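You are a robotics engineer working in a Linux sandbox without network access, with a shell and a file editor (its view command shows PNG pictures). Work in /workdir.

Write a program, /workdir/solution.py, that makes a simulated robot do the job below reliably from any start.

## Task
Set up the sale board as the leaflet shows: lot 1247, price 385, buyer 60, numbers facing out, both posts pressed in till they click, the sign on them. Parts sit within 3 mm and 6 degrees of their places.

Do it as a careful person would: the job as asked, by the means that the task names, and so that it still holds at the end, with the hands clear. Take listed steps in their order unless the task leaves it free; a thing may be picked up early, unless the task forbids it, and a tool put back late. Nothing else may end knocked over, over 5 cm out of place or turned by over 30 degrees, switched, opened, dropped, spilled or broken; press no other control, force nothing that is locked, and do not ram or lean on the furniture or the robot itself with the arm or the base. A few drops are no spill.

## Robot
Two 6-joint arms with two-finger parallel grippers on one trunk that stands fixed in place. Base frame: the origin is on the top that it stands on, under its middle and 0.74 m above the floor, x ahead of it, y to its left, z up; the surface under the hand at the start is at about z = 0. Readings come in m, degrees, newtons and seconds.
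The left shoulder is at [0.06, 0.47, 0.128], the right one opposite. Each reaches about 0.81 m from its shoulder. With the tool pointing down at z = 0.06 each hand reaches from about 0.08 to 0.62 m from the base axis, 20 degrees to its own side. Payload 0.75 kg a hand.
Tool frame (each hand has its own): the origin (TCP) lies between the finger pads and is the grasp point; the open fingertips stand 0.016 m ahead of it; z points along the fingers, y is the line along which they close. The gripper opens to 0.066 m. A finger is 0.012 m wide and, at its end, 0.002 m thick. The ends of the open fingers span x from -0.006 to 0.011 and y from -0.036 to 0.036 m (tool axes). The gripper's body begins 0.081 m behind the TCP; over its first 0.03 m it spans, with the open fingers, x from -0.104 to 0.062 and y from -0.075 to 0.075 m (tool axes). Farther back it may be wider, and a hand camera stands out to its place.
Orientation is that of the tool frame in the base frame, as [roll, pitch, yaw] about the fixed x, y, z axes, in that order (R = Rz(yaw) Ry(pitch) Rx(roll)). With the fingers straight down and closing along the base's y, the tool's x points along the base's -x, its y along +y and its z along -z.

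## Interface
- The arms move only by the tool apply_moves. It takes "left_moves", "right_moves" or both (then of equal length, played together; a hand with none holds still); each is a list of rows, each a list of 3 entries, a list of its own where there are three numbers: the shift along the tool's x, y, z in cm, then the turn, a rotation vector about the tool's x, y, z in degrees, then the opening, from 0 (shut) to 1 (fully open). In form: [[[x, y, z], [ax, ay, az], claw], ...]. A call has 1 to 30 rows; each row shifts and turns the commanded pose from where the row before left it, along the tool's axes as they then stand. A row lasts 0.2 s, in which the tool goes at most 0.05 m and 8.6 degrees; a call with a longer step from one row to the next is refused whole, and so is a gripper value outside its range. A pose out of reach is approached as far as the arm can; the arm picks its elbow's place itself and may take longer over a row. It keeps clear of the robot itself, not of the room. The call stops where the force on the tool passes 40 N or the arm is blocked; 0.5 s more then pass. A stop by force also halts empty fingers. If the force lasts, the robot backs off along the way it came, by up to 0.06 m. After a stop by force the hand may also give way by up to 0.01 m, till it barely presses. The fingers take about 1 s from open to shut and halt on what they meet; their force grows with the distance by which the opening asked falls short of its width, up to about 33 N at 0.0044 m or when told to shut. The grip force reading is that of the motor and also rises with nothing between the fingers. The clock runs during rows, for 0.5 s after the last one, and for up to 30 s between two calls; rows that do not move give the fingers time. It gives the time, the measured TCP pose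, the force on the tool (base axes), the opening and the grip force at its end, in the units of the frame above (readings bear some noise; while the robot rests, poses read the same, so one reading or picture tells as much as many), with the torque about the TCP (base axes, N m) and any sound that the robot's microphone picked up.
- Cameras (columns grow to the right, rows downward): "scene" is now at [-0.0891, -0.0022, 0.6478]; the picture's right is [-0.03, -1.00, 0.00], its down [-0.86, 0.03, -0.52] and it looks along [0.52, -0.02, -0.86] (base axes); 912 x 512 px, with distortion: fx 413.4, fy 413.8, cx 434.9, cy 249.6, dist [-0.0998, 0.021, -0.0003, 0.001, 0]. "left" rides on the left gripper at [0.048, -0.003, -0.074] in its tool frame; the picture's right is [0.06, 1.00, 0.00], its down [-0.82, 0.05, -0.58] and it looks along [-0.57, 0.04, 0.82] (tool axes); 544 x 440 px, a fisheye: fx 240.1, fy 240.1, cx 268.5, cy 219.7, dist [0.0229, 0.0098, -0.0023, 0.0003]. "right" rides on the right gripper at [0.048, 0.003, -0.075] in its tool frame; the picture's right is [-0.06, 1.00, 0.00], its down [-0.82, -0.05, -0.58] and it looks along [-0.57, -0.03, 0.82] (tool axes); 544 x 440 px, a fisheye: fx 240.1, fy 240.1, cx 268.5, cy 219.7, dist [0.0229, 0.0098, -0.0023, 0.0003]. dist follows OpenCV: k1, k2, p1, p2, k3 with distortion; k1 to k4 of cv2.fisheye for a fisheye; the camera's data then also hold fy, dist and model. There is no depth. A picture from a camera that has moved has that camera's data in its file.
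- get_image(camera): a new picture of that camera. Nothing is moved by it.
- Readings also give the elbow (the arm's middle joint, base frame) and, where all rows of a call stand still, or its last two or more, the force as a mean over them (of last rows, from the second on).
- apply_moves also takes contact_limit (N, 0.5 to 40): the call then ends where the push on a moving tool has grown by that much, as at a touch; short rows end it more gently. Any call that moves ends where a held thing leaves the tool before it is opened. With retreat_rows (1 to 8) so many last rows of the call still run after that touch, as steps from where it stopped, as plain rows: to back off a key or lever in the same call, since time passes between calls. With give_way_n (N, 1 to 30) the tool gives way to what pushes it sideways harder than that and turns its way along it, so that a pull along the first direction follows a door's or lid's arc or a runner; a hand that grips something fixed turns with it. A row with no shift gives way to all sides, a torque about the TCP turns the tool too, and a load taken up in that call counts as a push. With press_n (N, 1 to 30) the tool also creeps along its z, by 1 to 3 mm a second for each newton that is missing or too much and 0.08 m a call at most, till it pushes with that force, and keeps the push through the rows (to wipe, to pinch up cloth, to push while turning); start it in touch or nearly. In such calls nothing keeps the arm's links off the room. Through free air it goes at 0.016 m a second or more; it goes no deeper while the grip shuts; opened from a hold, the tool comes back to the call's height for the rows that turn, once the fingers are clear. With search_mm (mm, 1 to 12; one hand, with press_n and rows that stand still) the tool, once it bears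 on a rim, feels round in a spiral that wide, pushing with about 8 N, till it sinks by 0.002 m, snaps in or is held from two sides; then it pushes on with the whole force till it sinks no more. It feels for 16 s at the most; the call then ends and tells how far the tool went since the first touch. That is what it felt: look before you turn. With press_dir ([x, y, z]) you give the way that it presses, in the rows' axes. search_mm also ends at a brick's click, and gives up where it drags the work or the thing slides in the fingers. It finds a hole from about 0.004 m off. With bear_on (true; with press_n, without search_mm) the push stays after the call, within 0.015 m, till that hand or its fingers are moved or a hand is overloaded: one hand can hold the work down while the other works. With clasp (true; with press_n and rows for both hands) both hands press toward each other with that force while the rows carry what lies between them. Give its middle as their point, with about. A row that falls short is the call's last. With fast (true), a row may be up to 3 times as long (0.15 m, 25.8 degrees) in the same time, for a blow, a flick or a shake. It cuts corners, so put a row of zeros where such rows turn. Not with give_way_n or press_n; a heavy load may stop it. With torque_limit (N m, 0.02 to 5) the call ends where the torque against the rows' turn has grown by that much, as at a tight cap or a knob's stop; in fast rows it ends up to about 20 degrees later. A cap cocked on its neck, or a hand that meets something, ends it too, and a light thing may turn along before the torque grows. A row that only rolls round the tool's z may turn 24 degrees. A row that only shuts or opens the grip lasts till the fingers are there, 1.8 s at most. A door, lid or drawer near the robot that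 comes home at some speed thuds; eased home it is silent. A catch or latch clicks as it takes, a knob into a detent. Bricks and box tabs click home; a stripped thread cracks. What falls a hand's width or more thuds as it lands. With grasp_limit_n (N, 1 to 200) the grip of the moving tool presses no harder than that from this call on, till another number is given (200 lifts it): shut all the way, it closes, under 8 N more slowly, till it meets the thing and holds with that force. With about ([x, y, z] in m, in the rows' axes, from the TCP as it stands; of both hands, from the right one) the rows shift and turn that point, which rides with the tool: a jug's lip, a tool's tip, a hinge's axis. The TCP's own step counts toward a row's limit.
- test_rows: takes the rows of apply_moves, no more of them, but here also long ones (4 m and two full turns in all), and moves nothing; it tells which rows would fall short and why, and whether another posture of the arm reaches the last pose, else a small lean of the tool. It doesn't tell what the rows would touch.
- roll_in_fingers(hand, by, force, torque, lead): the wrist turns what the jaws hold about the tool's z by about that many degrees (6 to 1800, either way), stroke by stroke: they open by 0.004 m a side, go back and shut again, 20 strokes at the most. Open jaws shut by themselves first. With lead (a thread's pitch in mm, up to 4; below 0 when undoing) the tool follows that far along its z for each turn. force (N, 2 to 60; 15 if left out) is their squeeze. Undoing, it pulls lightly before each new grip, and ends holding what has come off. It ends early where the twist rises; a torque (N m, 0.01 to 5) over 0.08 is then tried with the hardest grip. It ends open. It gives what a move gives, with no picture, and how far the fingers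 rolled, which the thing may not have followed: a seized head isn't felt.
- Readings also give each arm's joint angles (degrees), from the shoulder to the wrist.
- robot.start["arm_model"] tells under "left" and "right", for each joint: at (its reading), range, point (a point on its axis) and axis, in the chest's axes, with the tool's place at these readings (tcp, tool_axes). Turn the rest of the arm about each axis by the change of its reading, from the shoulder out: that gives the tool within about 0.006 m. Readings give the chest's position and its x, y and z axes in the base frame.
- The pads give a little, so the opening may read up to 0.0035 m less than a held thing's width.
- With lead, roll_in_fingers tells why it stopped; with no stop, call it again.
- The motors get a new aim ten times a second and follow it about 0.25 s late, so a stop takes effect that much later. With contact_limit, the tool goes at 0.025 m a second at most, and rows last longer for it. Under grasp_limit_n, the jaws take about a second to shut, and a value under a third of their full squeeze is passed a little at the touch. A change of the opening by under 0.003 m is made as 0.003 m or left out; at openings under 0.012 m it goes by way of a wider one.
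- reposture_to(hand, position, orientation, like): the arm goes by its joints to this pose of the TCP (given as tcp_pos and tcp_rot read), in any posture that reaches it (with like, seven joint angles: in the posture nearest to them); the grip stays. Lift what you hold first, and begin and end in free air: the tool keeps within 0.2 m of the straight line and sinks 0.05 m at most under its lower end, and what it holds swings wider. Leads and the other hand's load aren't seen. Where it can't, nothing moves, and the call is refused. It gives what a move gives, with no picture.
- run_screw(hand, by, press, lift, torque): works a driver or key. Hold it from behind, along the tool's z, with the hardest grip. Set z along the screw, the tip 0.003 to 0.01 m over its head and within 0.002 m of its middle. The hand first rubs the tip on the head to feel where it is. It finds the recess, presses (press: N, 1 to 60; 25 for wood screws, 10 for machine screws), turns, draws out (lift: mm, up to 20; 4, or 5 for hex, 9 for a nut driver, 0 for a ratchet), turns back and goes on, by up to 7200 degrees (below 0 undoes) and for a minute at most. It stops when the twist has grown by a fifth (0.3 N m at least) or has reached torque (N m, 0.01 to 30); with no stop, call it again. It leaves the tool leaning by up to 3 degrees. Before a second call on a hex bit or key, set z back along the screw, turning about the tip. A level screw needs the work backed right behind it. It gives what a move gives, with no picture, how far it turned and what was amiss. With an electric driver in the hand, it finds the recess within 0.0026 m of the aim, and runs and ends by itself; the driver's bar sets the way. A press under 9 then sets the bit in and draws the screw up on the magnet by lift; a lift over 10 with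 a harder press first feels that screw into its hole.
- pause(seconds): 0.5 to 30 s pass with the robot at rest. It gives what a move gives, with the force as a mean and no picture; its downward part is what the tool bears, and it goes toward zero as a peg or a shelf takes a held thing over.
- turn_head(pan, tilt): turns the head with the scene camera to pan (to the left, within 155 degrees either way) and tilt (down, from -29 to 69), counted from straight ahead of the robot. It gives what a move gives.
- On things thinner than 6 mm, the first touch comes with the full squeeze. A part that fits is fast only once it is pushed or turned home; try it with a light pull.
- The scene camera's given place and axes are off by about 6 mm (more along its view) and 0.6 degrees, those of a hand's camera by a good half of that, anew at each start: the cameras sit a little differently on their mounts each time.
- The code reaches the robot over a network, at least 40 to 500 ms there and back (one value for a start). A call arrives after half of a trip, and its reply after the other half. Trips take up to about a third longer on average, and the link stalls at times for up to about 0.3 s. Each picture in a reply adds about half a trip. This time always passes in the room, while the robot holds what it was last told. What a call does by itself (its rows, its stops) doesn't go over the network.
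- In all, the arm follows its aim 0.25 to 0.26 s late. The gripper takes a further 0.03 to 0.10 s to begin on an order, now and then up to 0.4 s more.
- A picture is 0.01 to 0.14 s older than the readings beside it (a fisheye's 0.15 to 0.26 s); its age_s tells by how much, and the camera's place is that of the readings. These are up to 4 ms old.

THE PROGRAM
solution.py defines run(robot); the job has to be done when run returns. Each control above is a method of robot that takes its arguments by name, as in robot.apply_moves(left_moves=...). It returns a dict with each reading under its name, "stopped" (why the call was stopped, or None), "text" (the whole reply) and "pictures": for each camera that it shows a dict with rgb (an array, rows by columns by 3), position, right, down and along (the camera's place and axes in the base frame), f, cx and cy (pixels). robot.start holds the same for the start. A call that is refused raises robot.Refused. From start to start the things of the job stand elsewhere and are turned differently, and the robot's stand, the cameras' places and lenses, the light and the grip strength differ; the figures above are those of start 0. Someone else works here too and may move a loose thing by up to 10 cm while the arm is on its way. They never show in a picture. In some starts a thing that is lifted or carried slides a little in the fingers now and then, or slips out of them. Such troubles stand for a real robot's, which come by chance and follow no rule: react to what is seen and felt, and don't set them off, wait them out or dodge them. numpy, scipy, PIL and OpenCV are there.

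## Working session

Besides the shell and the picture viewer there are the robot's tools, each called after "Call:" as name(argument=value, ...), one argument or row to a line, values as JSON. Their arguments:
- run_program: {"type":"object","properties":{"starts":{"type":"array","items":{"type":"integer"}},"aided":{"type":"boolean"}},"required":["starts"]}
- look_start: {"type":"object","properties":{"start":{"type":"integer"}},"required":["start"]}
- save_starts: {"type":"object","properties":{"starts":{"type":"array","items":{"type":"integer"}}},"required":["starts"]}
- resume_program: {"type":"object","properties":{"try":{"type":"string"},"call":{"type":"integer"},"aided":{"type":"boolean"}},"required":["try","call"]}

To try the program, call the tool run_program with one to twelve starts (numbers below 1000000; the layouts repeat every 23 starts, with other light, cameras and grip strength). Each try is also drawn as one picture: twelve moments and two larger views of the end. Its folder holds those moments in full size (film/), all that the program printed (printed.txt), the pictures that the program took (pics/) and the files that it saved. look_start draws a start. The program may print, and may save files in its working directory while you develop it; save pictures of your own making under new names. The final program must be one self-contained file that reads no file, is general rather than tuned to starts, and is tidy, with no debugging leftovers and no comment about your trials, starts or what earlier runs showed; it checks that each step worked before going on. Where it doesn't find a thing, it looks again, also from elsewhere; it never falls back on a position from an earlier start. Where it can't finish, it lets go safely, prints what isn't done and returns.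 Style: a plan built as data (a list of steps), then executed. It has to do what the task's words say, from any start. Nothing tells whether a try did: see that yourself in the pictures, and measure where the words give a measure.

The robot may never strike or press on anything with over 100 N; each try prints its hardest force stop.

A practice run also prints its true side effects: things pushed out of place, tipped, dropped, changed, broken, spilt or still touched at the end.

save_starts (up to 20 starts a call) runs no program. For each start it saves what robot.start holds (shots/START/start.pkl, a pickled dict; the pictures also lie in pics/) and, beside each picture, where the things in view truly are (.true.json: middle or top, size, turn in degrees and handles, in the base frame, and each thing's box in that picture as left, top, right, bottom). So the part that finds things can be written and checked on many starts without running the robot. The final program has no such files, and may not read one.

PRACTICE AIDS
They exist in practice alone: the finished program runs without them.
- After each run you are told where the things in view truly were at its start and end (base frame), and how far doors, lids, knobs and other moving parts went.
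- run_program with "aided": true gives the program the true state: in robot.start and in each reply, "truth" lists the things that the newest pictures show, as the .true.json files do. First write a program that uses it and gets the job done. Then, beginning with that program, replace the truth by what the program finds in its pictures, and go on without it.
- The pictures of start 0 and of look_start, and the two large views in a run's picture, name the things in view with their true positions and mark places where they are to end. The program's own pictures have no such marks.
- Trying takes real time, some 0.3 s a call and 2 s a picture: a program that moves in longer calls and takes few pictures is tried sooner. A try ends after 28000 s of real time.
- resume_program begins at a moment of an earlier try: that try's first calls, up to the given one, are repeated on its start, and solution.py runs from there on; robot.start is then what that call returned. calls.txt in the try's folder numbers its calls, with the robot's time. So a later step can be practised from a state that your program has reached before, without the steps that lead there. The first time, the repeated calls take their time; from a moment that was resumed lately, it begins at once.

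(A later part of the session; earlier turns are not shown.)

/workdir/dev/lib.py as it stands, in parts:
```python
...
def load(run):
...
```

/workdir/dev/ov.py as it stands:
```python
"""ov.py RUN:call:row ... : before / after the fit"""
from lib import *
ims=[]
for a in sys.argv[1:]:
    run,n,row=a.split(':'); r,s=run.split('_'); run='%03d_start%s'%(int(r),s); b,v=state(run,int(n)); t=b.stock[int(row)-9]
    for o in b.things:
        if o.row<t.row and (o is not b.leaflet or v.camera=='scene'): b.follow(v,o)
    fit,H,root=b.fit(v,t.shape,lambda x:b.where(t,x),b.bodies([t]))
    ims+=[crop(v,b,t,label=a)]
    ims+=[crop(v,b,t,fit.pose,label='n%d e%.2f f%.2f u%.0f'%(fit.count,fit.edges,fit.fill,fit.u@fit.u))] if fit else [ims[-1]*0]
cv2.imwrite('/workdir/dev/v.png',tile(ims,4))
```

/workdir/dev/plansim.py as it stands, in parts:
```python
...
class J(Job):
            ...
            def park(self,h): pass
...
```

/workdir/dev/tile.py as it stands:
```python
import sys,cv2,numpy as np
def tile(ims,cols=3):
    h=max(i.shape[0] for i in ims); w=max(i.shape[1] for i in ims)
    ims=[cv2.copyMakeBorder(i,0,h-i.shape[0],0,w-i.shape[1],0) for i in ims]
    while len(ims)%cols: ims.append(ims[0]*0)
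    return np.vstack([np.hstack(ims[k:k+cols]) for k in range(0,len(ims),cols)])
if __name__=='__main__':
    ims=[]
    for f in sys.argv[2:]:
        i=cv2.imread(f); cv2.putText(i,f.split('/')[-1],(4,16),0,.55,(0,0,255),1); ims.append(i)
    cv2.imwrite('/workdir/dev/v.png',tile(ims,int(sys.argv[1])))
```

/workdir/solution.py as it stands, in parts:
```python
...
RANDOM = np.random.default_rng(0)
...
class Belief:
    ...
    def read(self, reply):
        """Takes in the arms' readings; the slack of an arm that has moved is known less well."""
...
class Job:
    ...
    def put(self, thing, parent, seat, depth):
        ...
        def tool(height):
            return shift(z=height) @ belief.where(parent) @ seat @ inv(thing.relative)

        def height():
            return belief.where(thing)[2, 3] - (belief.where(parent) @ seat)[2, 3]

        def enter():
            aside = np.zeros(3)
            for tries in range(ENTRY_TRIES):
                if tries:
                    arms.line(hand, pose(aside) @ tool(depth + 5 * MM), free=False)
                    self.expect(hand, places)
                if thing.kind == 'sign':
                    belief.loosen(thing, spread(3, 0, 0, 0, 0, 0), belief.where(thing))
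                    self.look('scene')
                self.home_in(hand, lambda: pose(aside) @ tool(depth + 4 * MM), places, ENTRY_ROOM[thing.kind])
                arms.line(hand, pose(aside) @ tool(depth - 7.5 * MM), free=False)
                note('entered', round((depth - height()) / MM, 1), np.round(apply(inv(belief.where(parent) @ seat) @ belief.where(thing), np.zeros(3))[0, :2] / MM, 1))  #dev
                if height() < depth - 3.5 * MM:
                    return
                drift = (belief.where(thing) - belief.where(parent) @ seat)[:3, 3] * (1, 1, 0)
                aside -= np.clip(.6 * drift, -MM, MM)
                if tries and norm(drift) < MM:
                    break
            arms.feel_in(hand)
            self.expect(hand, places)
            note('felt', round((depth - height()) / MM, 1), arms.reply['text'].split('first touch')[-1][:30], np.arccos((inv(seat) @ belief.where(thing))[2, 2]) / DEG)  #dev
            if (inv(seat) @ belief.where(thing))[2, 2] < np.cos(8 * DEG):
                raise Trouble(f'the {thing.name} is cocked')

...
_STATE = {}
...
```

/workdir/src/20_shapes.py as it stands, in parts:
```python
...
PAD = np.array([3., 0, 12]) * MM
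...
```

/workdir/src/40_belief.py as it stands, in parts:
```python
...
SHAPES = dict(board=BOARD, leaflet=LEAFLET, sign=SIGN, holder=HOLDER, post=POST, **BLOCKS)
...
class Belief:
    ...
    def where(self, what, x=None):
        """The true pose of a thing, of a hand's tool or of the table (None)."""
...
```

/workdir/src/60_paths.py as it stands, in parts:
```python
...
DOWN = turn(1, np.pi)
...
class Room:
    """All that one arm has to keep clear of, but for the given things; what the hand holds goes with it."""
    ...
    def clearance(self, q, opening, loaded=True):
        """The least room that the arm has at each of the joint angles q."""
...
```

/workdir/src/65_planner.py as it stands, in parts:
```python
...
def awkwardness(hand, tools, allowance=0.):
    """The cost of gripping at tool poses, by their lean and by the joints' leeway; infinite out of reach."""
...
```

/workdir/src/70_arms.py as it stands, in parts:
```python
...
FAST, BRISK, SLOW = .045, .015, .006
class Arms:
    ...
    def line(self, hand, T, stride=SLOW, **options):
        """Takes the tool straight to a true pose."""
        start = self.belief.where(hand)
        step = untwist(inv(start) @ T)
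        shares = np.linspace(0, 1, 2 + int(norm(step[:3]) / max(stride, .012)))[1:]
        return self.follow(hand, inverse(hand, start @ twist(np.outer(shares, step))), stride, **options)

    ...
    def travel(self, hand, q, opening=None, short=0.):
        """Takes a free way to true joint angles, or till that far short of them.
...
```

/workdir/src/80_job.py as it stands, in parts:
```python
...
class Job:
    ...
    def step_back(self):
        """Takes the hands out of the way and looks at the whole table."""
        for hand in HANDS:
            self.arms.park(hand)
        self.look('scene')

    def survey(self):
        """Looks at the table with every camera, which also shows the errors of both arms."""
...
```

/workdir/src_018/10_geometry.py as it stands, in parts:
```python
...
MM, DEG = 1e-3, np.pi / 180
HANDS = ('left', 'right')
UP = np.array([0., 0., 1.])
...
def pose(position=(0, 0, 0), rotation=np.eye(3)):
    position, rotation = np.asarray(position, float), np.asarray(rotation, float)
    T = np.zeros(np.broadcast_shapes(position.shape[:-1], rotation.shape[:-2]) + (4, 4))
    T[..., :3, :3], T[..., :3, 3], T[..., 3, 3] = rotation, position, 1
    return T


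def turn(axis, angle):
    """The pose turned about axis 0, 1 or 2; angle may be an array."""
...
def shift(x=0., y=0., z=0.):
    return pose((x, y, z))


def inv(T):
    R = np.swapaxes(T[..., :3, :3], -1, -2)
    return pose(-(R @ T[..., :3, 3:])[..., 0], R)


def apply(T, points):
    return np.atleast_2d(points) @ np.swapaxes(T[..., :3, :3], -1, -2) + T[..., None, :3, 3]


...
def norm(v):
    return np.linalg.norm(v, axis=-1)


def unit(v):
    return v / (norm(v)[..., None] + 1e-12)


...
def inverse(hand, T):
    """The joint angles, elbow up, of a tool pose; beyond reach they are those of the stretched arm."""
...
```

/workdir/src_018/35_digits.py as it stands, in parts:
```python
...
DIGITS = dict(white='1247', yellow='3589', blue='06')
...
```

```bash
cd /workdir/dev && python - <<'E'
import pickle
L=pickle.load(open('/workdir/runs/022_start212/log.pkl','rb'))
tr=L[263][2]['truth']; tr=tr['things'] if isinstance(tr,dict) else tr
print([t['name'] for t in tr]); print(tr[0])
E
OMP_NUM_THREADS=1 python ov.py 22_212:263:24 22_212:283:24 22_212:288:24 22_212:302:24
```

```text
['stepped board', 'figure three block', 'figure one block', 'figure zero block', 'figure seven block', 'figure five block', 'figure four block', 'figure six block', 'figure eight block', 'figure two block', 'red sign', 'brass post', 'brass post', 'figure nine block', 'post holder', 'leaflet']
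{'name': 'stepped board', 'centre': [0.442, 0.035, 0.066], 'size': [0.31, 0.2, 0.132], 'yaw': -168.0, 'tilt': 0, 'foot_top_z': [0.0, 0.132]}
```

View /workdir/dev/v.png

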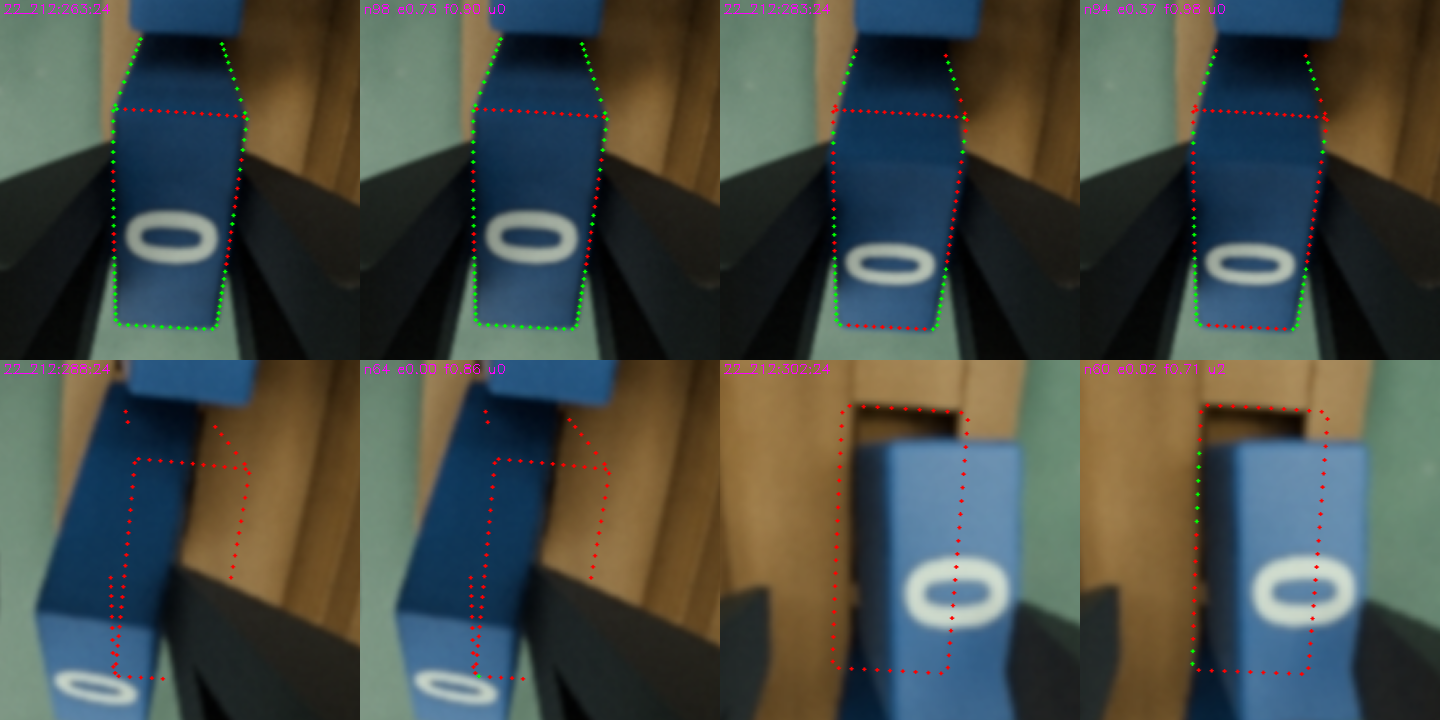

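```bash
cd /workdir/dev && python - <<'E'
import pickle
L=pickle.load(open('/workdir/runs/022_start212/log.pkl','rb')); last=None
for n in range(255,380):
    rep=L[n][2]
    if isinstance(rep,dict) and 'truth' in rep:
        tr=rep['truth']; tr=tr['things'] if isinstance(tr,dict) else tr
        now=[(t['centre'],t['yaw'],t['tilt'],t['foot_top_z']) for t in tr if 'zero' in t['name'] or 'board' in t['name']]
        if now and now!=last: print(n,L[n][0][:5],now); last=now
E
```

```text
255 apply [([0.442, 0.035, 0.066], -168.0, 0, [0.0, 0.132]), ([0.307, 0.088, 0.071], -167.0, 0, [0.043, 0.099])]
257 apply [([0.442, 0.035, 0.066], -168.0, 0, [0.0, 0.132]), ([0.308, 0.088, 0.054], -167.0, 0, [0.026, 0.083])]
258 get_i [([0.442, 0.035, 0.066], -168.0, 0, [0.0, 0.132]), ([0.308, 0.089, 0.054], -167.0, 0, [0.026, 0.083])]
259 apply [([0.442, 0.035, 0.066], -168.0, 0, [0.0, 0.132]), ([0.307, 0.087, 0.054], -167.0, 0, [0.026, 0.082])]
260 apply [([0.442, 0.035, 0.066], -168.0, 0, [0.0, 0.132]), ([0.308, 0.087, 0.056], -167.0, 0, [0.028, 0.084])]
261 apply [([0.442, 0.035, 0.066], -168.0, 0, [0.0, 0.132]), ([0.308, 0.089, 0.054], -167.0, 0, [0.026, 0.082])]
262 apply [([0.442, 0.035, 0.066], -168.0, 0, [0.0, 0.132]), ([0.308, 0.088, 0.055], -167.0, 0, [0.027, 0.083])]
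264 apply [([0.442, 0.035, 0.066], -168.0, 0, [0.0, 0.132]), ([0.309, 0.087, 0.049], -167.0, 3, [0.02, 0.078])]
265 apply [([0.442, 0.035, 0.066], -168.0, 0, [0.0, 0.132]), ([0.308, 0.088, 0.056], -167.0, 2, [0.027, 0.085])]
267 apply [([0.442, 0.035, 0.066], -168.0, 0, [0.0, 0.132]), ([0.309, 0.087, 0.049], -167.0, 3, [0.02, 0.078])]
268 apply [([0.442, 0.035, 0.066], -168.0, 0, [0.0, 0.132]), ([0.306, 0.091, 0.054], -167.0, 3, [0.025, 0.083])]
270 apply [([0.442, 0.035, 0.066], -168.0, 0, [0.0, 0.132]), ([0.309, 0.09, 0.056], -167.0, 3, [0.026, 0.085])]
271 apply [([0.442, 0.035, 0.066], -168.0, 0, [0.0, 0.132]), ([0.307, 0.089, 0.056], -167.0, 3, [0.027, 0.085])]
272 apply [([0.442, 0.035, 0.066], -168.0, 0, [0.0, 0.132]), ([0.308, 0.091, 0.054], -167.0, 3, [0.025, 0.084])]
273 apply [([0.442, 0.035, 0.066], -168.0, 0, [0.0, 0.132]), ([0.308, 0.09, 0.055], -167.0, 3, [0.026, 0.084])]
275 apply [([0.442, 0.035, 0.066], -168.0, 0, [0.0, 0.132]), ([0.307, 0.088, 0.056], -167.0, 3, [0.027, 0.085])]
276 apply [([0.442, 0.035, 0.066], -168.0, 0, [0.0, 0.132]), ([0.308, 0.091, 0.056], -167.0, 3, [0.026, 0.085])]
278 apply [([0.442, 0.035, 0.066], -168.0, 0, [0.0, 0.132]), ([0.307, 0.092, 0.054], -167.0, 3, [0.025, 0.083])]
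279 apply [([0.442, 0.035, 0.066], -168.0, 0, [0.0, 0.132]), ([0.309, 0.09, 0.056], -167.0, 3, [0.027, 0.085])]
280 get_i [([0.442, 0.035, 0.066], -168.0, 0, [0.0, 0.132]), ([0.308, 0.09, 0.056], -167.0, 3, [0.027, 0.085])]
281 apply [([0.442, 0.035, 0.066], -168.0, 0, [0.0, 0.132]), ([0.309, 0.088, 0.049], -167.0, 4, [0.019, 0.078])]
282 apply [([0.442, 0.035, 0.066], -168.0, 0, [0.0, 0.132]), ([0.309, 0.089, 0.047], -167.0, 12, [0.015, 0.079])]
284 apply [([0.442, 0.035, 0.066], -168.0, 0, [0.0, 0.132]), ([0.305, 0.088, 0.043], -167.0, 21, [0.01, 0.077])]
285 apply [([0.442, 0.035, 0.066], -168.0, 0, [0.0, 0.132]), ([0.303, 0.087, 0.041], -167.0, 27, [0.007, 0.075])]
286 apply [([0.442, 0.035, 0.066], -168.0, 0, [0.0, 0.132]), ([0.303, 0.088, 0.042], -167.0, 28, [0.007, 0.076])]
287 apply [([0.443, 0.037, 0.066], -168.0, 0, [0.0, 0.132]), ([0.302, 0.095, 0.047], -162.0, 30, [0.011, 0.082])]
289 repos [([0.443, 0.037, 0.066], -168.0, 0, [0.0, 0.132]), ([0.303, 0.095, 0.047], -162.0, 30, [0.011, 0.082])]
```

```bash
cd /workdir/dev && cat hook.py | head -70; cat > t_bi.py <<'E'
"""entry statistics in the tool's frame: believed offset before / after the descent, true offset"""
from lib import *
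import re,glob
R=[]
for f in sorted(sum([glob.glob(f'/workdir/runs/{r}_start*/notes.txt') for r in sys.argv[1:]],[])):
    d=f[:-10]; S=pickle.load(open(d+'/snaps.pkl','rb')); step=None; first=True
    for l in open(f):
        if '=====' in l: step=l.split('=====')[1].strip(); first=True
        m=re.search(r'home (\d) \[(.*)\] ([\d.]+)',l)
        if m: last=np.array([float(x) for x in m[2].split()])
        m=re.search(r'\[(\d+) .*entered (-?[\d.]+) \[(.*)\]',l)
        if m:
            n=int(m[1]); _,cam,x,hands,things=[s for s in S if s[0]<n][-1]
            held=[t for t in things if t[4] in HANDS][0]; B=[t for t in things if t[0]=='board'][0][2]; H=hands[held[4]]
            off=np.array([float(x) for x in m[3].split()]+[0])
            if held[0]=='post': seat=held[2]
            else: seat=B if (B[:3,0]@held[2][:3,0])>0 else B@turn(2,np.pi)
            o=seat[:3,:3]@off; ey=unit(H[:3,1]*(1,1,0)); ex=np.cross(ey,-UP); ex*=np.sign(ex@H[:3,0])
            R.append((d[-12:],n,{'post':1,'sign':2}.get(held[0],0),first,float(m[2]),-last@ex,-last@ey,o@ex,o@ey,abs(held[2][:3,0]@ex),np.arcsin(H[2,0])/DEG))
            first=False
pickle.dump(R,open('bi.pkl','wb'))
A=np.array([r[2:] for r in R],float)
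for k,name in enumerate(('block','post','sign')):
    for f in (1,0):
        a=A[(A[:,0]==k)&(A[:,1]==f)]; ok=a[:,2]>3.5
        print(name,'first' if f else 'later',len(a),ok.sum())
        for nm,b in (('ok',a[ok]),('miss',a[~ok])):
            if len(b): print('   ',nm,'before',b[:,3:5].mean(0).round(2),b[:,3:5].std(0).round(2),'after',b[:,5:7].mean(0).round(2),b[:,5:7].std(0).round(2))
print(np.histogram(A[A[:,0]==0,2],np.arange(-2,12))[0])
E
OMP_NUM_THREADS=1 python t_bi.py 021 022
```

```text
# ================= development hook (not in the final program) =================
import pickle as _pickle, time as _time, traceback as _traceback
_LOG = []
_STATE = {}


class _Logged:
    def __init__(self, robot):
        self._robot, self.start, self.Refused = robot, self._strip(robot.start), robot.Refused
        self._note('start', {}, robot.start)

    def _strip(self, reply):
        return {k: v for k, v in reply.items() if k != 'truth'}

    def _note(self, name, kw, reply):
        r = dict(reply) if isinstance(reply, dict) else reply
        if isinstance(r, dict) and r.get('pictures'):
            r['pictures'] = {c: {k: (None if k == 'rgb' else v) for k, v in p.items()} for c, p in r['pictures'].items()}
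        _LOG.append((name, kw, r))
        _STATE['n'] = len(_LOG) - 1
        if isinstance(r, dict):
            _STATE['t'] = r.get('t', _STATE.get('t'))
            if 'truth' in r: _STATE['truth'] = r['truth']

    def __getattr__(self, name):
        def call(**kw):
            try:
                reply = getattr(self._robot, name)(**kw)
            except self.Refused as e:
                self._note(name, kw, 'REFUSED ' + str(e)); note('REFUSED', name, e)
                raise
            self._note(name, kw, reply)
            odd = {k: v for k, v in reply.items() if (k in ('stopped', 'heard') or 'reach' in k) and v}
            if odd: note(name, odd)
            if len(_LOG) % 100 == 0: _pickle.dump(_LOG, open('log.pkl', 'wb'))
            return self._strip(reply)
        return call


def note(*a):
    with open('notes.txt', 'a') as f: print('[%s t=%s]' % (_STATE.get('n'), _STATE.get('t')), *a, file=f)


_WORDS = dict(zero='0', one='1', two='2', three='3', four='4', five='5', six='6', seven='7', eight='8', nine='9')


def audit(job, camera, seen):
    _STATE['job'] = job
    b = job.belief
    _STATE.setdefault('snaps', []).append((_STATE['n'], camera, b.x.copy(), {h: b.where(h) for h in HANDS}, [(t.kind, t.row, b.where(t), t in seen, t.parent if t.parent in HANDS else t.parent and t.parent.kind) for t in b.things]))


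def dump_belief(b):
    import copy
    d = copy.deepcopy({k: v for k, v in b.__dict__.items() if k not in ('stock', 'board', 'leaflet')})
    d['stock'] = [{k: (v.row if isinstance(v, Thing) else copy.deepcopy(v)) for k, v in t.__dict__.items() if k not in ('shape', 'fit')} for t in b.stock]
    return d


def before_look(job, camera):
    _STATE['job'] = job
    _STATE.setdefault('beliefs', {})[_STATE['n']] = dump_belief(job.belief)


_run = run


def run(robot):
block first 220 189
    ok before [-0.03 -0.02] [0.49 0.52] after [-0.14  0.05] [0.52 0.56]
    miss before [0.27 0.09] [0.69 0.55] after [0.16 0.04] [1.37 0.7 ]
block later 53 20
    ok before [ 0.08 -0.03] [0.57 0.47] after [-0.34 -0.  ] [0.76 0.72]
    miss before [0.41 0.07] [0.55 0.69] after [0.09 0.43] [0.79 0.88]
post first 51 35
    ok before [ 0.09 -0.13] [0.51 0.7 ] after [0.16 0.07] [0.47 0.67]
    miss before [-0.34 -0.28] [0.56 0.48] after [-0.53  0.14] [1.86 0.63]
post later 19 13
    ok before [-0.36 -0.17] [0.53 0.31] after [ 0.29 -0.09] [0.53 0.62]
    miss before [-0.61  0.08] [0.94 0.37] after [0.33 0.36] [1.73 0.32]
sign first 26 21
    ok before [0.06 0.11] [0.55 0.48] after [-0.03  0.09] [0.52 0.51]
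    miss before [0.31 0.01] [0.5  0.51] after [0.16 0.  ] [0.8  0.99]
sign later 12 2
    ok before [0.72 0.07] [0.05 0.52] after [-0.8 -0.6] [0.  1.3]
    miss before [-0.18 -0.79] [0.27 0.34] after [-0.11 -0.01] [0.42 0.67]
[ 0  1  7 29 24  5 12 14 44 72 39 16  6]
```

```bash
cd /workdir/dev && cat > t_bj.py <<'E'
"""belief error of the held thing against its seat before a descent, from the truth (rounded to 1 mm)"""
from lib import *
import re,glob
R=[]
def things_of(rep):
    tr=rep['truth']; return tr['things'] if isinstance(tr,dict) else tr
for f in sorted(sum([glob.glob(f'/workdir/runs/{r}_start*/notes.txt') for r in sys.argv[1:]],[])):
    d=f[:-10]; S=pickle.load(open(d+'/snaps.pkl','rb')); L=pickle.load(open(d+'/log.pkl','rb')); group=[]
    for l in open(f):
        if '=====' in l: group=[]
        m=re.search(r'home (\d) \[(.*)\] ([\d.]+)',l)
        if m: last=np.array([float(x) for x in m[2].split()])
        m=re.search(r'\[(\d+) .*entered (-?[\d.]+) \[(.*)\]',l)
        if m:
            n=int(m[1]); k,cam,x,hands,things=[s for s in S if s[0]<n][-1]
            held=[t for t in things if t[4] in HANDS][0]; H=hands[held[4]]
            c=apply(held[2],SHAPES[held[0]].middle)[0]
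            t=min(things_of(L[k][2]),key=lambda t:norm(np.array(t['centre'])-c))
            ey=unit(H[:3,1]*(1,1,0)); ex=np.cross(ey,-UP); ex*=np.sign(ex@H[:3,0])
            group.append((n,float(m[2]),np.array(t['centre']),last,ex,ey,held[0],t['tilt'],np.arcsin(H[2,0])/DEG,held[2][2,2]))
        m=re.search(r'\[(\d+) .*\] put ',l)
        if m and group:
            t=min(things_of(L[int(m[1])][2]),key=lambda t:norm(np.array(t['centre'])-group[-1][2]))
            for j,(n,e,c,last,ex,ey,kind,tilt,lean,_) in enumerate(group):
                true=(c-t['centre'])/MM
                R.append((d[-12:],n,{'post':1,'sign':2}.get(kind,0),j,len(group),e,true@ex,true@ey,-last@ex,-last@ey,tilt,lean,kind))
            group=[]
pickle.dump(R,open('bj.pkl','wb'))
A=np.array([r[2:-1] for r in R],float)
for k,name in enumerate(('block','post','sign')):
    a=A[(A[:,0]==k)&(A[:,1]==0)]
    for nm,b in (('ok',a[a[:,3]>3.5]),('miss',a[a[:,3]<=3.5])):
        bias=b[:,4:6]-b[:,6:8]; print(name,nm,len(b),'true',b[:,4:6].mean(0).round(2),b[:,4:6].std(0).round(2),'bias',bias.mean(0).round(2),bias.std(0).round(2),'tilt',b[:,8].mean().round(2))
a=A[(A[:,0]==0)&(A[:,1]==0)]
for lo,hi in ((-90,-25),(-25,-5),(-5,5),(5,25),(25,90)):
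    b=a[(a[:,9]>lo)&(a[:,9]<=hi)]; print('lean',lo,hi,len(b),(b[:,3]>3.5).mean().round(2),(b[:,4]-b[:,6]).mean().round(2),(b[:,4]-b[:,6]).std().round(2))
for p in DIGITS:
    b=np.array([r[2:-1] for r in R if r[-1]==p and r[3]==0]); print(p,len(b),(b[:,3]>3.5).mean().round(2),(b[:,4:6]-b[:,6:8]).mean(0).round(2),(b[:,4:6]-b[:,6:8]).std(0).round(2))
for r in R:
    if r[3]==0 and r[4]>2 and r[2]==0: print(r[0],r[1],r[-1],r[4],'e',r[5],'true',np.round(r[6:8],1),'bel',np.round(r[8:10],1),'tilt',r[10],'lean',round(r[11]))
E
OMP_NUM_THREADS=1 python t_bj.py 021 022
```

```text
block ok 189 true [0.11 0.03] [0.85 0.82] bias [0.13 0.05] [0.66 0.63] tilt 0.24
block miss 27 true [ 0.78 -0.06] [1.03 1.04] bias [ 0.5  -0.15] [0.69 0.71] tilt 0.15
post ok 35 true [ 0.08 -0.17] [0.84 0.82] bias [-0.01 -0.04] [0.71 0.43] tilt 0.4
post miss 15 true [ 0.   -0.34] [0.83 0.77] bias [ 0.26 -0.04] [0.73 0.59] tilt 0.67
sign ok 21 true [0.19 0.1 ] [1.02 0.93] bias [ 0.14 -0.  ] [0.87 0.76] tilt 0.43
sign miss 3 true [2.61 0.08] [1.07 1.02] bias [ 2.27 -0.21] [1.49 1.11] tilt 1.0
lean -90 -25 14 0.86 0.32 0.82
lean -25 -5 50 0.94 0.14 0.72
lean -5 5 99 0.89 0.19 0.62
lean 5 25 42 0.79 0.17 0.7
lean 25 90 11 0.82 0.15 0.54
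white 96 0.86 [0.21 0.07] [0.71 0.63]
yellow 72 0.88 [ 0.1  -0.02] [0.6  0.66]
blue 48 0.9 [0.24 0.02] [0.69 0.66]
021_start117 161 white 4 e 2.1 true [1.  0.1] bel [0.7 0.7] tilt 1 lean 0
021_start117 207 yellow 3 e 2.2 true [2.  0.1] bel [0.8 0.5] tilt 0 lean 0
021_start125 146 yellow 4 e 1.9 true [2.2 0.3] bel [0.7 0.1] tilt 0 lean 10
021_start148 103 white 4 e 2.1 true [ 2.  -1.1] bel [ 0.7 -0.3] tilt 0 lean 20
021_start148 232 yellow 3 e 1.8 true [ 1.4 -0.2] bel [ 0.9 -0.5] tilt 0 lean 9
021_start148 318 blue 4 e 1.1 true [ 1.2 -1.6] bel [ 0.7 -0.7] tilt 0 lean 10
021_start156 31 white 3 e 1.8 true [1.4 1.8] bel [0.8 0.6] tilt 0 lean 20
021_start163 166 yellow 4 e 2.4 true [0. 0.] bel [0.6 0.8] tilt 0 lean 0
s/021_start9 342 blue 3 e 2.4 true [-0.1  2. ] bel [-0.2  0.9] tilt 1 lean 0
022_start211 279 white 3 e 2.0 true [-0.5 -0.8] bel [-0.5 -0.3] tilt 0 lean -31
022_start211 315 yellow 4 e 3.0 true [0.5 0.8] bel [0.  0.6] tilt 0 lean -10
```

```bash
cd /workdir/dev && sed -n 70,100p hook.py; cat build.py; cat ../src/60_paths.py | head -60; grep -n "^PAD\|^DOWN\|^PARKED\|^EFFORT" ../src/*.py; grep -h "felt" ../runs/02[12]_start*/notes.txt | cut -c1-110
```

```text
def run(robot):
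    np.set_printoptions(precision=2, suppress=True, linewidth=200)
    t0 = _time.process_time()
    try:
        _run(_Logged(robot))
    except Exception:
        print(_traceback.format_exc())
    finally:
        print('calls', len(_LOG), 'pictures', sum(1 for e in _LOG if e[0] == 'get_image'), 't', _STATE.get('t'), 'cpu %.0f' % (_time.process_time() - t0))
        _pickle.dump(_LOG, open('log.pkl', 'wb')); _pickle.dump(_STATE.get('snaps'), open('snaps.pkl', 'wb'))
        import gzip
        _pickle.dump(_STATE.get('beliefs'), gzip.open('beliefs.pkl.gz', 'wb', 1))
"""build.py [final] [probe file]: lines ending in '#dev' are dropped in the final program"""
import glob,sys,re
parts=[open(f).read().strip('\n') for f in sorted(glob.glob('/workdir/src/*.py'))]
s='\n\n\n'.join(parts)+'\n'
if 'final' in sys.argv: s=''.join(l for l in s.splitlines(True) if not l.rstrip().endswith('#dev'))
else:
    for f in sys.argv[1:]: s+='\n\n'+open(f).read()
    s+=open('/workdir/dev/hook.py').read()
open('/workdir/solution.py','w').write(s); compile(s,'solution.py','exec'); print(len(s.splitlines()),'lines')
# ---------------------------------------------------------------- paths

DOWN = turn(1, np.pi)
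PARKED = {hand: inverse(hand, pose(SHOULDER[hand] + (.19, 0, .18)) @ DOWN) for hand in HANDS}
ARM_POINTS = [(1, np.array([.2 * UP, .3 * UP, ELBOW])), (2, np.outer(np.linspace(.05, .3, 6), UP))]
ARM_RADIUS, TRAVEL_ROOM = 52 * MM, 20 * MM
EFFORT = np.array([.45, .45, .35, .2, .25, .12])


class Room:
    """All that one arm has to keep clear of, but for the given things; what the hand holds goes with it."""

    def __init__(self, belief, hand, without=(), extra=()):
        held = [thing for thing in belief.things if thing.parent == hand]
        (_, right, _), (far, left, _) = belief.mat.min(0) / MM, belief.mat.max(0) / MM
        bounds = [box(-500, 1000, -1000, 1000, -100, 0), box(far, far + 200, -900, 900, 0, 900),
                  box(-400, far, right - 200, right, 0, 900), box(200, far, left + 80, left + 300, 0, 280),
                  rod(119, 0, 88, 60, 470), rod(119, 0, 88, 60, -470)]
        walls = Shape([(corners, 'robot') for corners in bounds])
        mislaid = [(thing.shape, belief.where(thing)) for thing in belief.stock
                   if not thing.known and belief.board in (thing, thing.parent)]
        self.hand, self.snags = hand, [tool for who, tool in belief.snags if who == hand]
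        self.solids = Solids(belief.bodies([hand, *held, *without]) + [(walls, np.eye(4)), *mislaid, *extra])
        self.load = np.vstack([np.zeros((0, 3))] + [apply(thing.relative, thing.shape.outline) for thing in held])

    def clearance(self, q, opening, loaded=True):
        """The least room that the arm has at each of the joint angles q."""
        frames, load = links(self.hand, np.atleast_2d(q)), self.load[:len(self.load) * loaded]
        points = np.vstack([GRIPPER, load])
        points = points + np.multiply.outer(opening / 2, np.outer(np.pad(GRIPPER_SIDE, (0, len(load))), (0, 1, 0)))
        arm = np.concatenate([apply(frames[k], along) for k, along in ARM_POINTS], 1)
        room = self.solids.distance(apply(frames[-1], points), .04) - np.pad(GRIPPER_ROOM, (0, len(load)))
        folded = apply(inv(frames[1]) @ frames[-1], points[..., ::4, :])
        own = norm(folded - np.clip(folded, 0, .3 * UP)).min(1)
        return np.minimum(room.min(1), np.minimum(own, self.solids.distance(arm, .08).min(1)) - ARM_RADIUS)

    def route(self, start, goal, opening):
        """The shortest of the roomiest ways over raised and drawn-in postures, as joint angles, or None."""
        ends = np.array([start, goal])
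        at_ends, known = self.clearance(ends, opening), {}
        postures = [[end] + self.ways_out(end) for end in ends]

        def shortfall(a, b):
            key = a.tobytes() + b.tobytes()
            if key not in known:
                q = np.linspace(a, b, 3 + int(norm((b - a) * EFFORT) / .012))
                gone = np.maximum(norm((q[:, None] - ends) * EFFORT) - .03, 0)
                needed = np.minimum((at_ends + .15 * gone).min(1), TRAVEL_ROOM)
                known[key] = ((needed - self.clearance(q, opening)) / np.maximum(needed, 5 * MM)).max()
            return known[key]

        ways = [[start, a, b, goal] for a in postures[0] for b in postures[1]]
        ways += [[start, a, c, d, b, goal] for a in postures[0][1:4] for b in postures[1][1:4]
                 for c in postures[0][-3:] for d in postures[1][-3:]]
        ways = [[q for q, after in zip(way, way[1:] + [None]) if q is not after] for way in ways]
        ways.sort(key=lambda way: norm(np.diff(way, axis=0) * EFFORT).sum() + .02 * len(way))
        for allowed, way in itertools.product((.15, .35, .6), ways):
            if all(shortfall(a, b) < allowed for a, b in zip(way, way[1:])):
                return self.paced(way, opening)
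        return None
../src/20_shapes.py:108:PAD = np.array([3., 0, 12]) * MM
../src/60_paths.py:3:DOWN = turn(1, np.pi)
../src/60_paths.py:4:PARKED = {hand: inverse(hand, pose(SHOULDER[hand] + (.19, 0, .18)) @ DOWN) for hand in HANDS}
../src/60_paths.py:7:EFFORT = np.array([.45, .45, .35, .2, .25, .12])
[157 t=290.1] felt 15.1 : [0.0012, -0.0003, -0.0125]
[157 t=282.1] felt 14.1 : [0.0003, -0.0009, -0.0133]
[341 t=630.2] felt 14.3 : [0.0009, -0.0005, -0.0127]
[376 t=628.6] felt 5.1 : [-0.0004, -0.0049, -0.0058]
[177 t=341.9] felt 14.5 : [-0.0021, 0.0034, -0.015]
[475 t=829.2] felt -1.2 : [0.0017, 0.0028, -0.0012]
[520 t=904.1] felt -0.7 : [-0.0028, -0.0043, -0.0003]
[561 t=972.4] felt 19.0 : [-0.0049, -0.0008, -0.0201]
[283 t=552.8] felt 14.9 : [-0.0002, -0.0002, -0.0127]
[405 t=768.9] felt 24.9 : [-0.0027, -0.0018, -0.0047]
[59 t=141.2] felt 14.6 : [-0.003, -0.0011, -0.0014]
[331 t=734.0] felt 21.6 : [0.0004, 0.0009, -0.0041]
[173 t=313.1] felt 5.4 : [0.0008, -0.0066, -0.0066]
[283 t=513.4] felt 4.5 : [-0.0008, 0.0016, -0.0027]
```

```bash
cd /workdir/dev && cat > p_nudge.py <<'E'
def run(robot):
    job = Job(robot); job.survey(); job.step_back()
    b, arms, out = job.belief, job.arms, []
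    for hand in HANDS:
        s = 1 if hand == 'left' else -1
        for xy, lean, yaw in (((.35, .2), 0, 30), ((.4, .12), 15, 100), ((.22, .22), -10, -40)):
            T0 = pose(np.array([xy[0], s * xy[1], .2])) @ turn(2, s * yaw * DEG) @ turn(1, lean * DEG) @ DOWN
            try:
                if not np.isfinite(awkwardness(hand, T0[None])[0]) or Room(b, hand).clearance(inverse(hand, T0), .02)[0] < .005: continue
                arms.travel(hand, inverse(hand, shift(z=.04) @ T0), .02)
            except Trouble as e:
                continue
            foot = inv(T0) @ (T0 @ np.r_[PAD, 1] - [0, 0, .035, 0])
            def err(h): return ((b.where(hand) - shift(z=h * MM) @ T0) @ foot)[:3] / MM
            for rep in range(3):
                for mode, hs, stride in (('flat', [4] * 5 + [0, -4], BRISK), ('s2', [10, 8, 6, 4, 2, 0, -4], BRISK), ('s1', [7, 6, 5, 4, 3, 2, -2], BRISK), ('slow', [10, 8, 6, 4, 2, 0, -4], .0007)):
                    arms.line(hand, shift(z=.02) @ T0, BRISK)
                    es = []
                    for k, h in enumerate(hs):
                        arms.line(hand, shift(z=h * MM) @ T0, BRISK if k == 0 else stride); es.append(err(h))
                    out.append((hand, xy, mode, T0, np.array(es)))
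        arms.park(hand)
    _pickle.dump(out, open('nudge.pkl', 'wb'))
E
cd .. && python dev/build.py dev/p_nudge.py
```

```text
2045 lines
```

Call:
run_program(
  starts=[0,3],
  aided=true,
)

```text
start 0: the program ran to its end; ended at 809 s after 596 calls; force stops 0; side effects: none; picture: runs/023_start0/film.png
truly, at the start (base frame, m): stepped board middle [0.318, -0.094, 0.066], turned -90.0 degrees; figure three block middle [0.132, -0.076, 0.028], turned 142.0 degrees; figure one block middle [0.024, 0.105, 0.028], turned -144.0 degrees; figure zero block middle [0.242, 0.221, 0.028], turned 148.0 degrees; figure seven block middle [0.555, 0.131, 0.028], turned -82.0 degrees; figure five block middle [0.134, 0.121, 0.028], turned 92.0 degrees; figure four block middle [0.503, -0.132, 0.028], turned 8.0 degrees; figure six block middle [0.222, -0.466, 0.028], turned 2.0 degrees; figure eight block middle [0.173, -0.315, 0.028], turned 134.0 degrees; figure two block middle [0.355, -0.308, 0.028], turned 17.0 degrees; red sign middle [0.365, 0.381, 0.025], turned 151.0 degrees; brass post middle [0.443, -0.434, 0.052], turned -106.0 degrees; brass post middle [0.427, -0.487, 0.052], turned -106.0 degrees; post holder middle [0.435, -0.46, 0.012], turned -106.0 degrees; outer cheek middle [0.362, 0.653, 0.015], turned -90.0 degrees; leaflet middle [0.605, -0.39, 0.133], turned -86.0 degrees
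truly, at the end (base frame, m): stepped board middle [0.318, -0.094, 0.066], turned -90.0 degrees; figure three block middle [0.132, -0.076, 0.028], turned 142.0 degrees; figure one block middle [0.024, 0.105, 0.028], turned -144.0 degrees; figure zero block middle [0.242, 0.221, 0.028], turned 148.0 degrees; figure seven block middle [0.555, 0.131, 0.028], turned -82.0 degrees; figure five block middle [0.134, 0.121, 0.028], turned 92.0 degrees; figure four block middle [0.503, -0.132, 0.028], turned 8.0 degrees; figure six block middle [0.222, -0.466, 0.028], turned 2.0 degrees; figure eight block middle [0.173, -0.315, 0.028], turned 134.0 degrees; figure two block middle [0.355, -0.308, 0.028], turned 17.0 degrees; red sign middle [0.365, 0.381, 0.025], turned 151.0 degrees; brass post middle [0.443, -0.434, 0.052], turned -106.0 degrees; brass post middle [0.427, -0.487, 0.052], turned -106.0 degrees; dome nut middle [0.135, 0.585, 0.011], turned -56.0 degrees; post holder middle [0.435, -0.46, 0.012], turned -106.0 degrees; middle cheek middle [0.265, 0.659, 0.014], turned -90.0 degrees
calls 597 pictures 4 t 809.2 cpu 9

start 3: the program ran to its end; ended at 933 s after 599 calls; force stops 0; side effects: none; picture: runs/023_start3/film.png
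truly, at the start (base frame, m): stepped board middle [0.39, -0.041, 0.066], turned 93.0 degrees; figure three block middle [0.228, 0.394, 0.028], turned 130.0 degrees; figure one block middle [0.139, 0.083, 0.028], turned 103.0 degrees; figure zero block middle [0.487, 0.327, 0.028], turned -52.0 degrees; figure seven block middle [0.189, 0.038, 0.028], turned 142.0 degrees; figure five block middle [0.487, 0.273, 0.028], turned -16.0 degrees; figure four block middle [0.099, 0.057, 0.028], turned -84.0 degrees; figure six block middle [0.419, -0.418, 0.028], turned -171.0 degrees; figure eight block middle [0.128, -0.202, 0.028], turned -67.0 degrees; figure two block middle [0.196, -0.226, 0.028], turned -45.0 degrees; red sign middle [0.398, 0.162, 0.025], turned -1.0 degrees; brass post middle [0.249, -0.335, 0.052], turned -55.0 degrees; brass post middle [0.281, -0.38, 0.052], turned -55.0 degrees; post holder middle [0.265, -0.358, 0.012], turned -55.0 degrees; figure nine block middle [0.305, 0.273, 0.028], turned -87.0 degrees; leaflet middle [0.622, -0.402, 0.133], turned -92.0 degrees
truly, at the end (base frame, m): stepped board middle [0.39, -0.041, 0.066], turned 93.0 degrees; figure three block middle [0.228, 0.394, 0.028], turned 130.0 degrees; figure one block middle [0.139, 0.083, 0.028], turned 103.0 degrees; figure zero block middle [0.487, 0.327, 0.028], turned -52.0 degrees; figure seven block middle [0.189, 0.038, 0.028], turned 142.0 degrees; figure five block middle [0.487, 0.273, 0.028], turned -16.0 degrees; figure four block middle [0.099, 0.057, 0.028], turned -84.0 degrees; figure six block middle [0.419, -0.418, 0.028], turned -171.0 degrees; figure eight block middle [0.128, -0.202, 0.028], turned -67.0 degrees; figure two block middle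 [0.196, -0.226, 0.028], turned -45.0 degrees; red sign middle [0.398, 0.162, 0.025], turned -1.0 degrees; brass post middle [0.249, -0.335, 0.052], turned -55.0 degrees; brass post middle [0.281, -0.38, 0.052], turned -55.0 degrees; post holder middle [0.265, -0.358, 0.012], turned -55.0 degrees; figure nine block middle [0.305, 0.273, 0.028], turned -87.0 degrees; dome nut middle [0.135, 0.635, 0.011], turned -56.0 degrees
calls 600 pictures 5 t 932.8 cpu 11
```

```bash
cd /workdir/dev && cat > t_nu.py <<'E'
import pickle,glob,sys,numpy as np
np.set_printoptions(precision=2,suppress=True,linewidth=200)
O=sum([pickle.load(open(f,'rb')) for f in glob.glob(f'/workdir/runs/{sys.argv[1]}_start*/nudge.pkl')],[])
for mode in dict.fromkeys(o[2] for o in O):
    E=[]
    for hand,xy,m,T0,es in O:
        if m==mode:
            r=T0[:2,3]-np.array([.06,.47 if hand=='left' else -.47]); r/=np.linalg.norm(r); t=np.array([-r[1],r[0]])*(1 if hand=='left' else -1)
            E.append(np.c_[es[:,:2]@r,es[:,:2]@t,es[:,2]])
    E=np.array(E); print(mode,len(E))
    for k,nm in enumerate(('radial','tang','z')): print('  ',nm,'mean',E[:,:,k].mean(0),'sd',E[:,:,k].std(0),'corr',np.array([np.corrcoef(E[:,j,k],E[:,j+1,k])[0,1] for j in range(E.shape[1]-1)]))
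    print('   P(<.6)',(np.linalg.norm(E[:,:,:2],axis=2)<.6).mean(0),'P(<1.1)',(np.linalg.norm(E[:,:,:2],axis=2)<1.1).mean(0))
E
python t_nu.py 023
```

```text
flat 36
   radial mean [-0.27 -0.08  0.2  -0.08 -0.02  0.2   0.02] sd [0.61 0.77 0.81 0.75 0.73 0.76 0.56] corr [ 0.04 -0.12 -0.05 -0.2   0.    0.27]
   tang mean [-0.02  0.09 -0.06  0.02  0.    0.11  0.07] sd [0.65 0.55 0.65 0.61 0.7  0.53 0.47] corr [-0.08  0.15  0.02 -0.35  0.13  0.14]
   z mean [ 0.44 -0.35  0.15  0.3   0.16  0.37  0.21] sd [1.08 1.18 0.92 0.82 0.89 1.17 1.16] corr [-0.23  0.27 -0.08  0.16 -0.06 -0.26]
   P(<.6) [0.33 0.39 0.31 0.36 0.47 0.5  0.5 ] P(<1.1) [0.86 0.81 0.72 0.72 0.81 0.75 0.89]
s2 36
   radial mean [-0.06  0.12  0.02  0.06 -0.1  -0.02  0.13] sd [0.52 0.55 0.58 0.49 0.58 0.59 0.61] corr [ 0.25 -0.14 -0.06  0.34  0.07 -0.21]
   tang mean [ 0.05 -0.02 -0.01 -0.04 -0.15  0.01  0.19] sd [0.79 0.7  0.66 0.58 0.61 0.65 0.59] corr [ 0.24  0.1   0.11  0.16  0.26 -0.13]
   z mean [-0.02  0.02  0.07  0.05 -0.24 -0.13  0.43] sd [1.53 0.96 0.85 1.15 0.89 0.92 0.92] corr [ 0.16 -0.12 -0.01  0.04 -0.01 -0.44]
   P(<.6) [0.39 0.39 0.33 0.56 0.36 0.44 0.44] P(<1.1) [0.83 0.69 0.83 0.86 0.81 0.69 0.81]
s1 36
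   radial mean [-0.04 -0.04 -0.02 -0.03  0.03 -0.07  0.17] sd [0.87 0.46 0.47 0.49 0.44 0.46 0.47] corr [ 0.24  0.11  0.25 -0.03  0.19  0.03]
   tang mean [-0.04 -0.   -0.   -0.23 -0.18  0.14  0.26] sd [0.71 0.7  0.63 0.64 0.54 0.51 0.71] corr [ 0.16  0.1   0.1   0.52  0.24 -0.08]
   z mean [ 0.56 -0.09 -0.25 -0.17 -0.07 -0.23  0.46] sd [1.49 0.82 1.07 0.73 0.86 0.87 1.04] corr [-0.18 -0.12 -0.19  0.22  0.15 -0.02]
   P(<.6) [0.36 0.5  0.33 0.39 0.44 0.44 0.39] P(<1.1) [0.67 0.89 0.92 0.86 0.94 0.94 0.78]
slow 36
   radial mean [-0.   -0.09 -0.01 -0.07 -0.01 -0.    0.04] sd [0.6  0.46 0.61 0.47 0.66 0.7  0.66] corr [-0.36  0.11 -0.29  0.25  0.01 -0.41]
   tang mean [-0.25 -0.09 -0.1   0.1  -0.11 -0.04  0.12] sd [0.74 0.7  0.58 0.55 0.55 0.54 0.69] corr [-0.25 -0.04  0.09  0.09  0.23  0.25]
   z mean [ 0.2  -0.34 -0.01 -0.03 -0.24  0.24  0.1 ] sd [1.22 0.98 0.79 1.1  0.89 0.9  1.11] corr [-0.4  -0.05 -0.12  0.03 -0.14  0.01]
   P(<.6) [0.25 0.33 0.58 0.61 0.47 0.44 0.28] P(<1.1) [0.81 0.78 0.78 0.83 0.83 0.81 0.75]
```

```bash
cd /workdir/dev && cat > p_entry.py <<'E'
_OUT = []
def _tilt(b, thing):
    tr = _STATE['truth']; tr = tr['things'] if isinstance(tr, dict) else tr
    c = apply(b.where(thing), thing.shape.middle)[0]
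    t = min(tr, key=lambda t: norm(np.array(t['centre']) - c)); return t['tilt']
def trials(job, thing, hand, parent, seat, depth, tool, height):
    b, arms = job.belief, job.arms
    if thing.kind == 'sign': return
    H = b.where(hand); ey = unit(H[:3, 1] * (1, 1, 0)); ex = np.cross(ey, -UP); ex *= np.sign(ex @ H[:3, 0])
    t0 = _tilt(b, thing)
    for k in range(14):
        off = np.zeros(2); off[k % 2] = RANDOM.uniform(-2.4, 2.4)
        stride = RANDOM.choice([.006, .0007]); over = 4
        aside = pose((off[0] * ex + off[1] * ey) * MM)
        arms.line(hand, aside @ tool(depth + 6 * MM), free=False)
        arms.line(hand, aside @ tool(depth + 2.5 * MM), free=False)
        o0 = (b.where(thing) - b.where(parent) @ seat)[:3, 3] / MM; h0 = (height() - depth) / MM
        arms.line(hand, aside @ tool(depth - over * MM), stride, free=False)
        o1 = (b.where(thing) - b.where(parent) @ seat)[:3, 3] / MM
        t1 = _tilt(b, thing)
        _OUT.append((thing.kind, k, stride, *off, o0 @ ex, o0 @ ey, h0, o1 @ ex, o1 @ ey, (depth - height()) / MM, t0, t1))
        arms.line(hand, aside @ tool(depth + 5 * MM), free=False)
        if abs(t1 - t0) >= 2: break
    _pickle.dump(_OUT, open('entry.pkl', 'wb'))
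PLAN = PLAN[:3] + PLAN[4:6] + PLAN[7:8] + PLAN[9:11]
E
cd .. && python dev/build.py dev/p_entry.py && python - <<'E'
s=open('/workdir/solution.py').read()
a="""                arms.line(hand, pose(aside) @ tool(depth - 7.5 * MM), free=False)
"""
assert a in s
s=s.replace(a,"                if not tries and not getattr(thing,'tried',0): thing.tried=1; trials(self, thing, hand, parent, seat, depth, tool, height)\n"+a)
open('/workdir/solution.py','w').write(s)
E
```

```text
2047 lines
```

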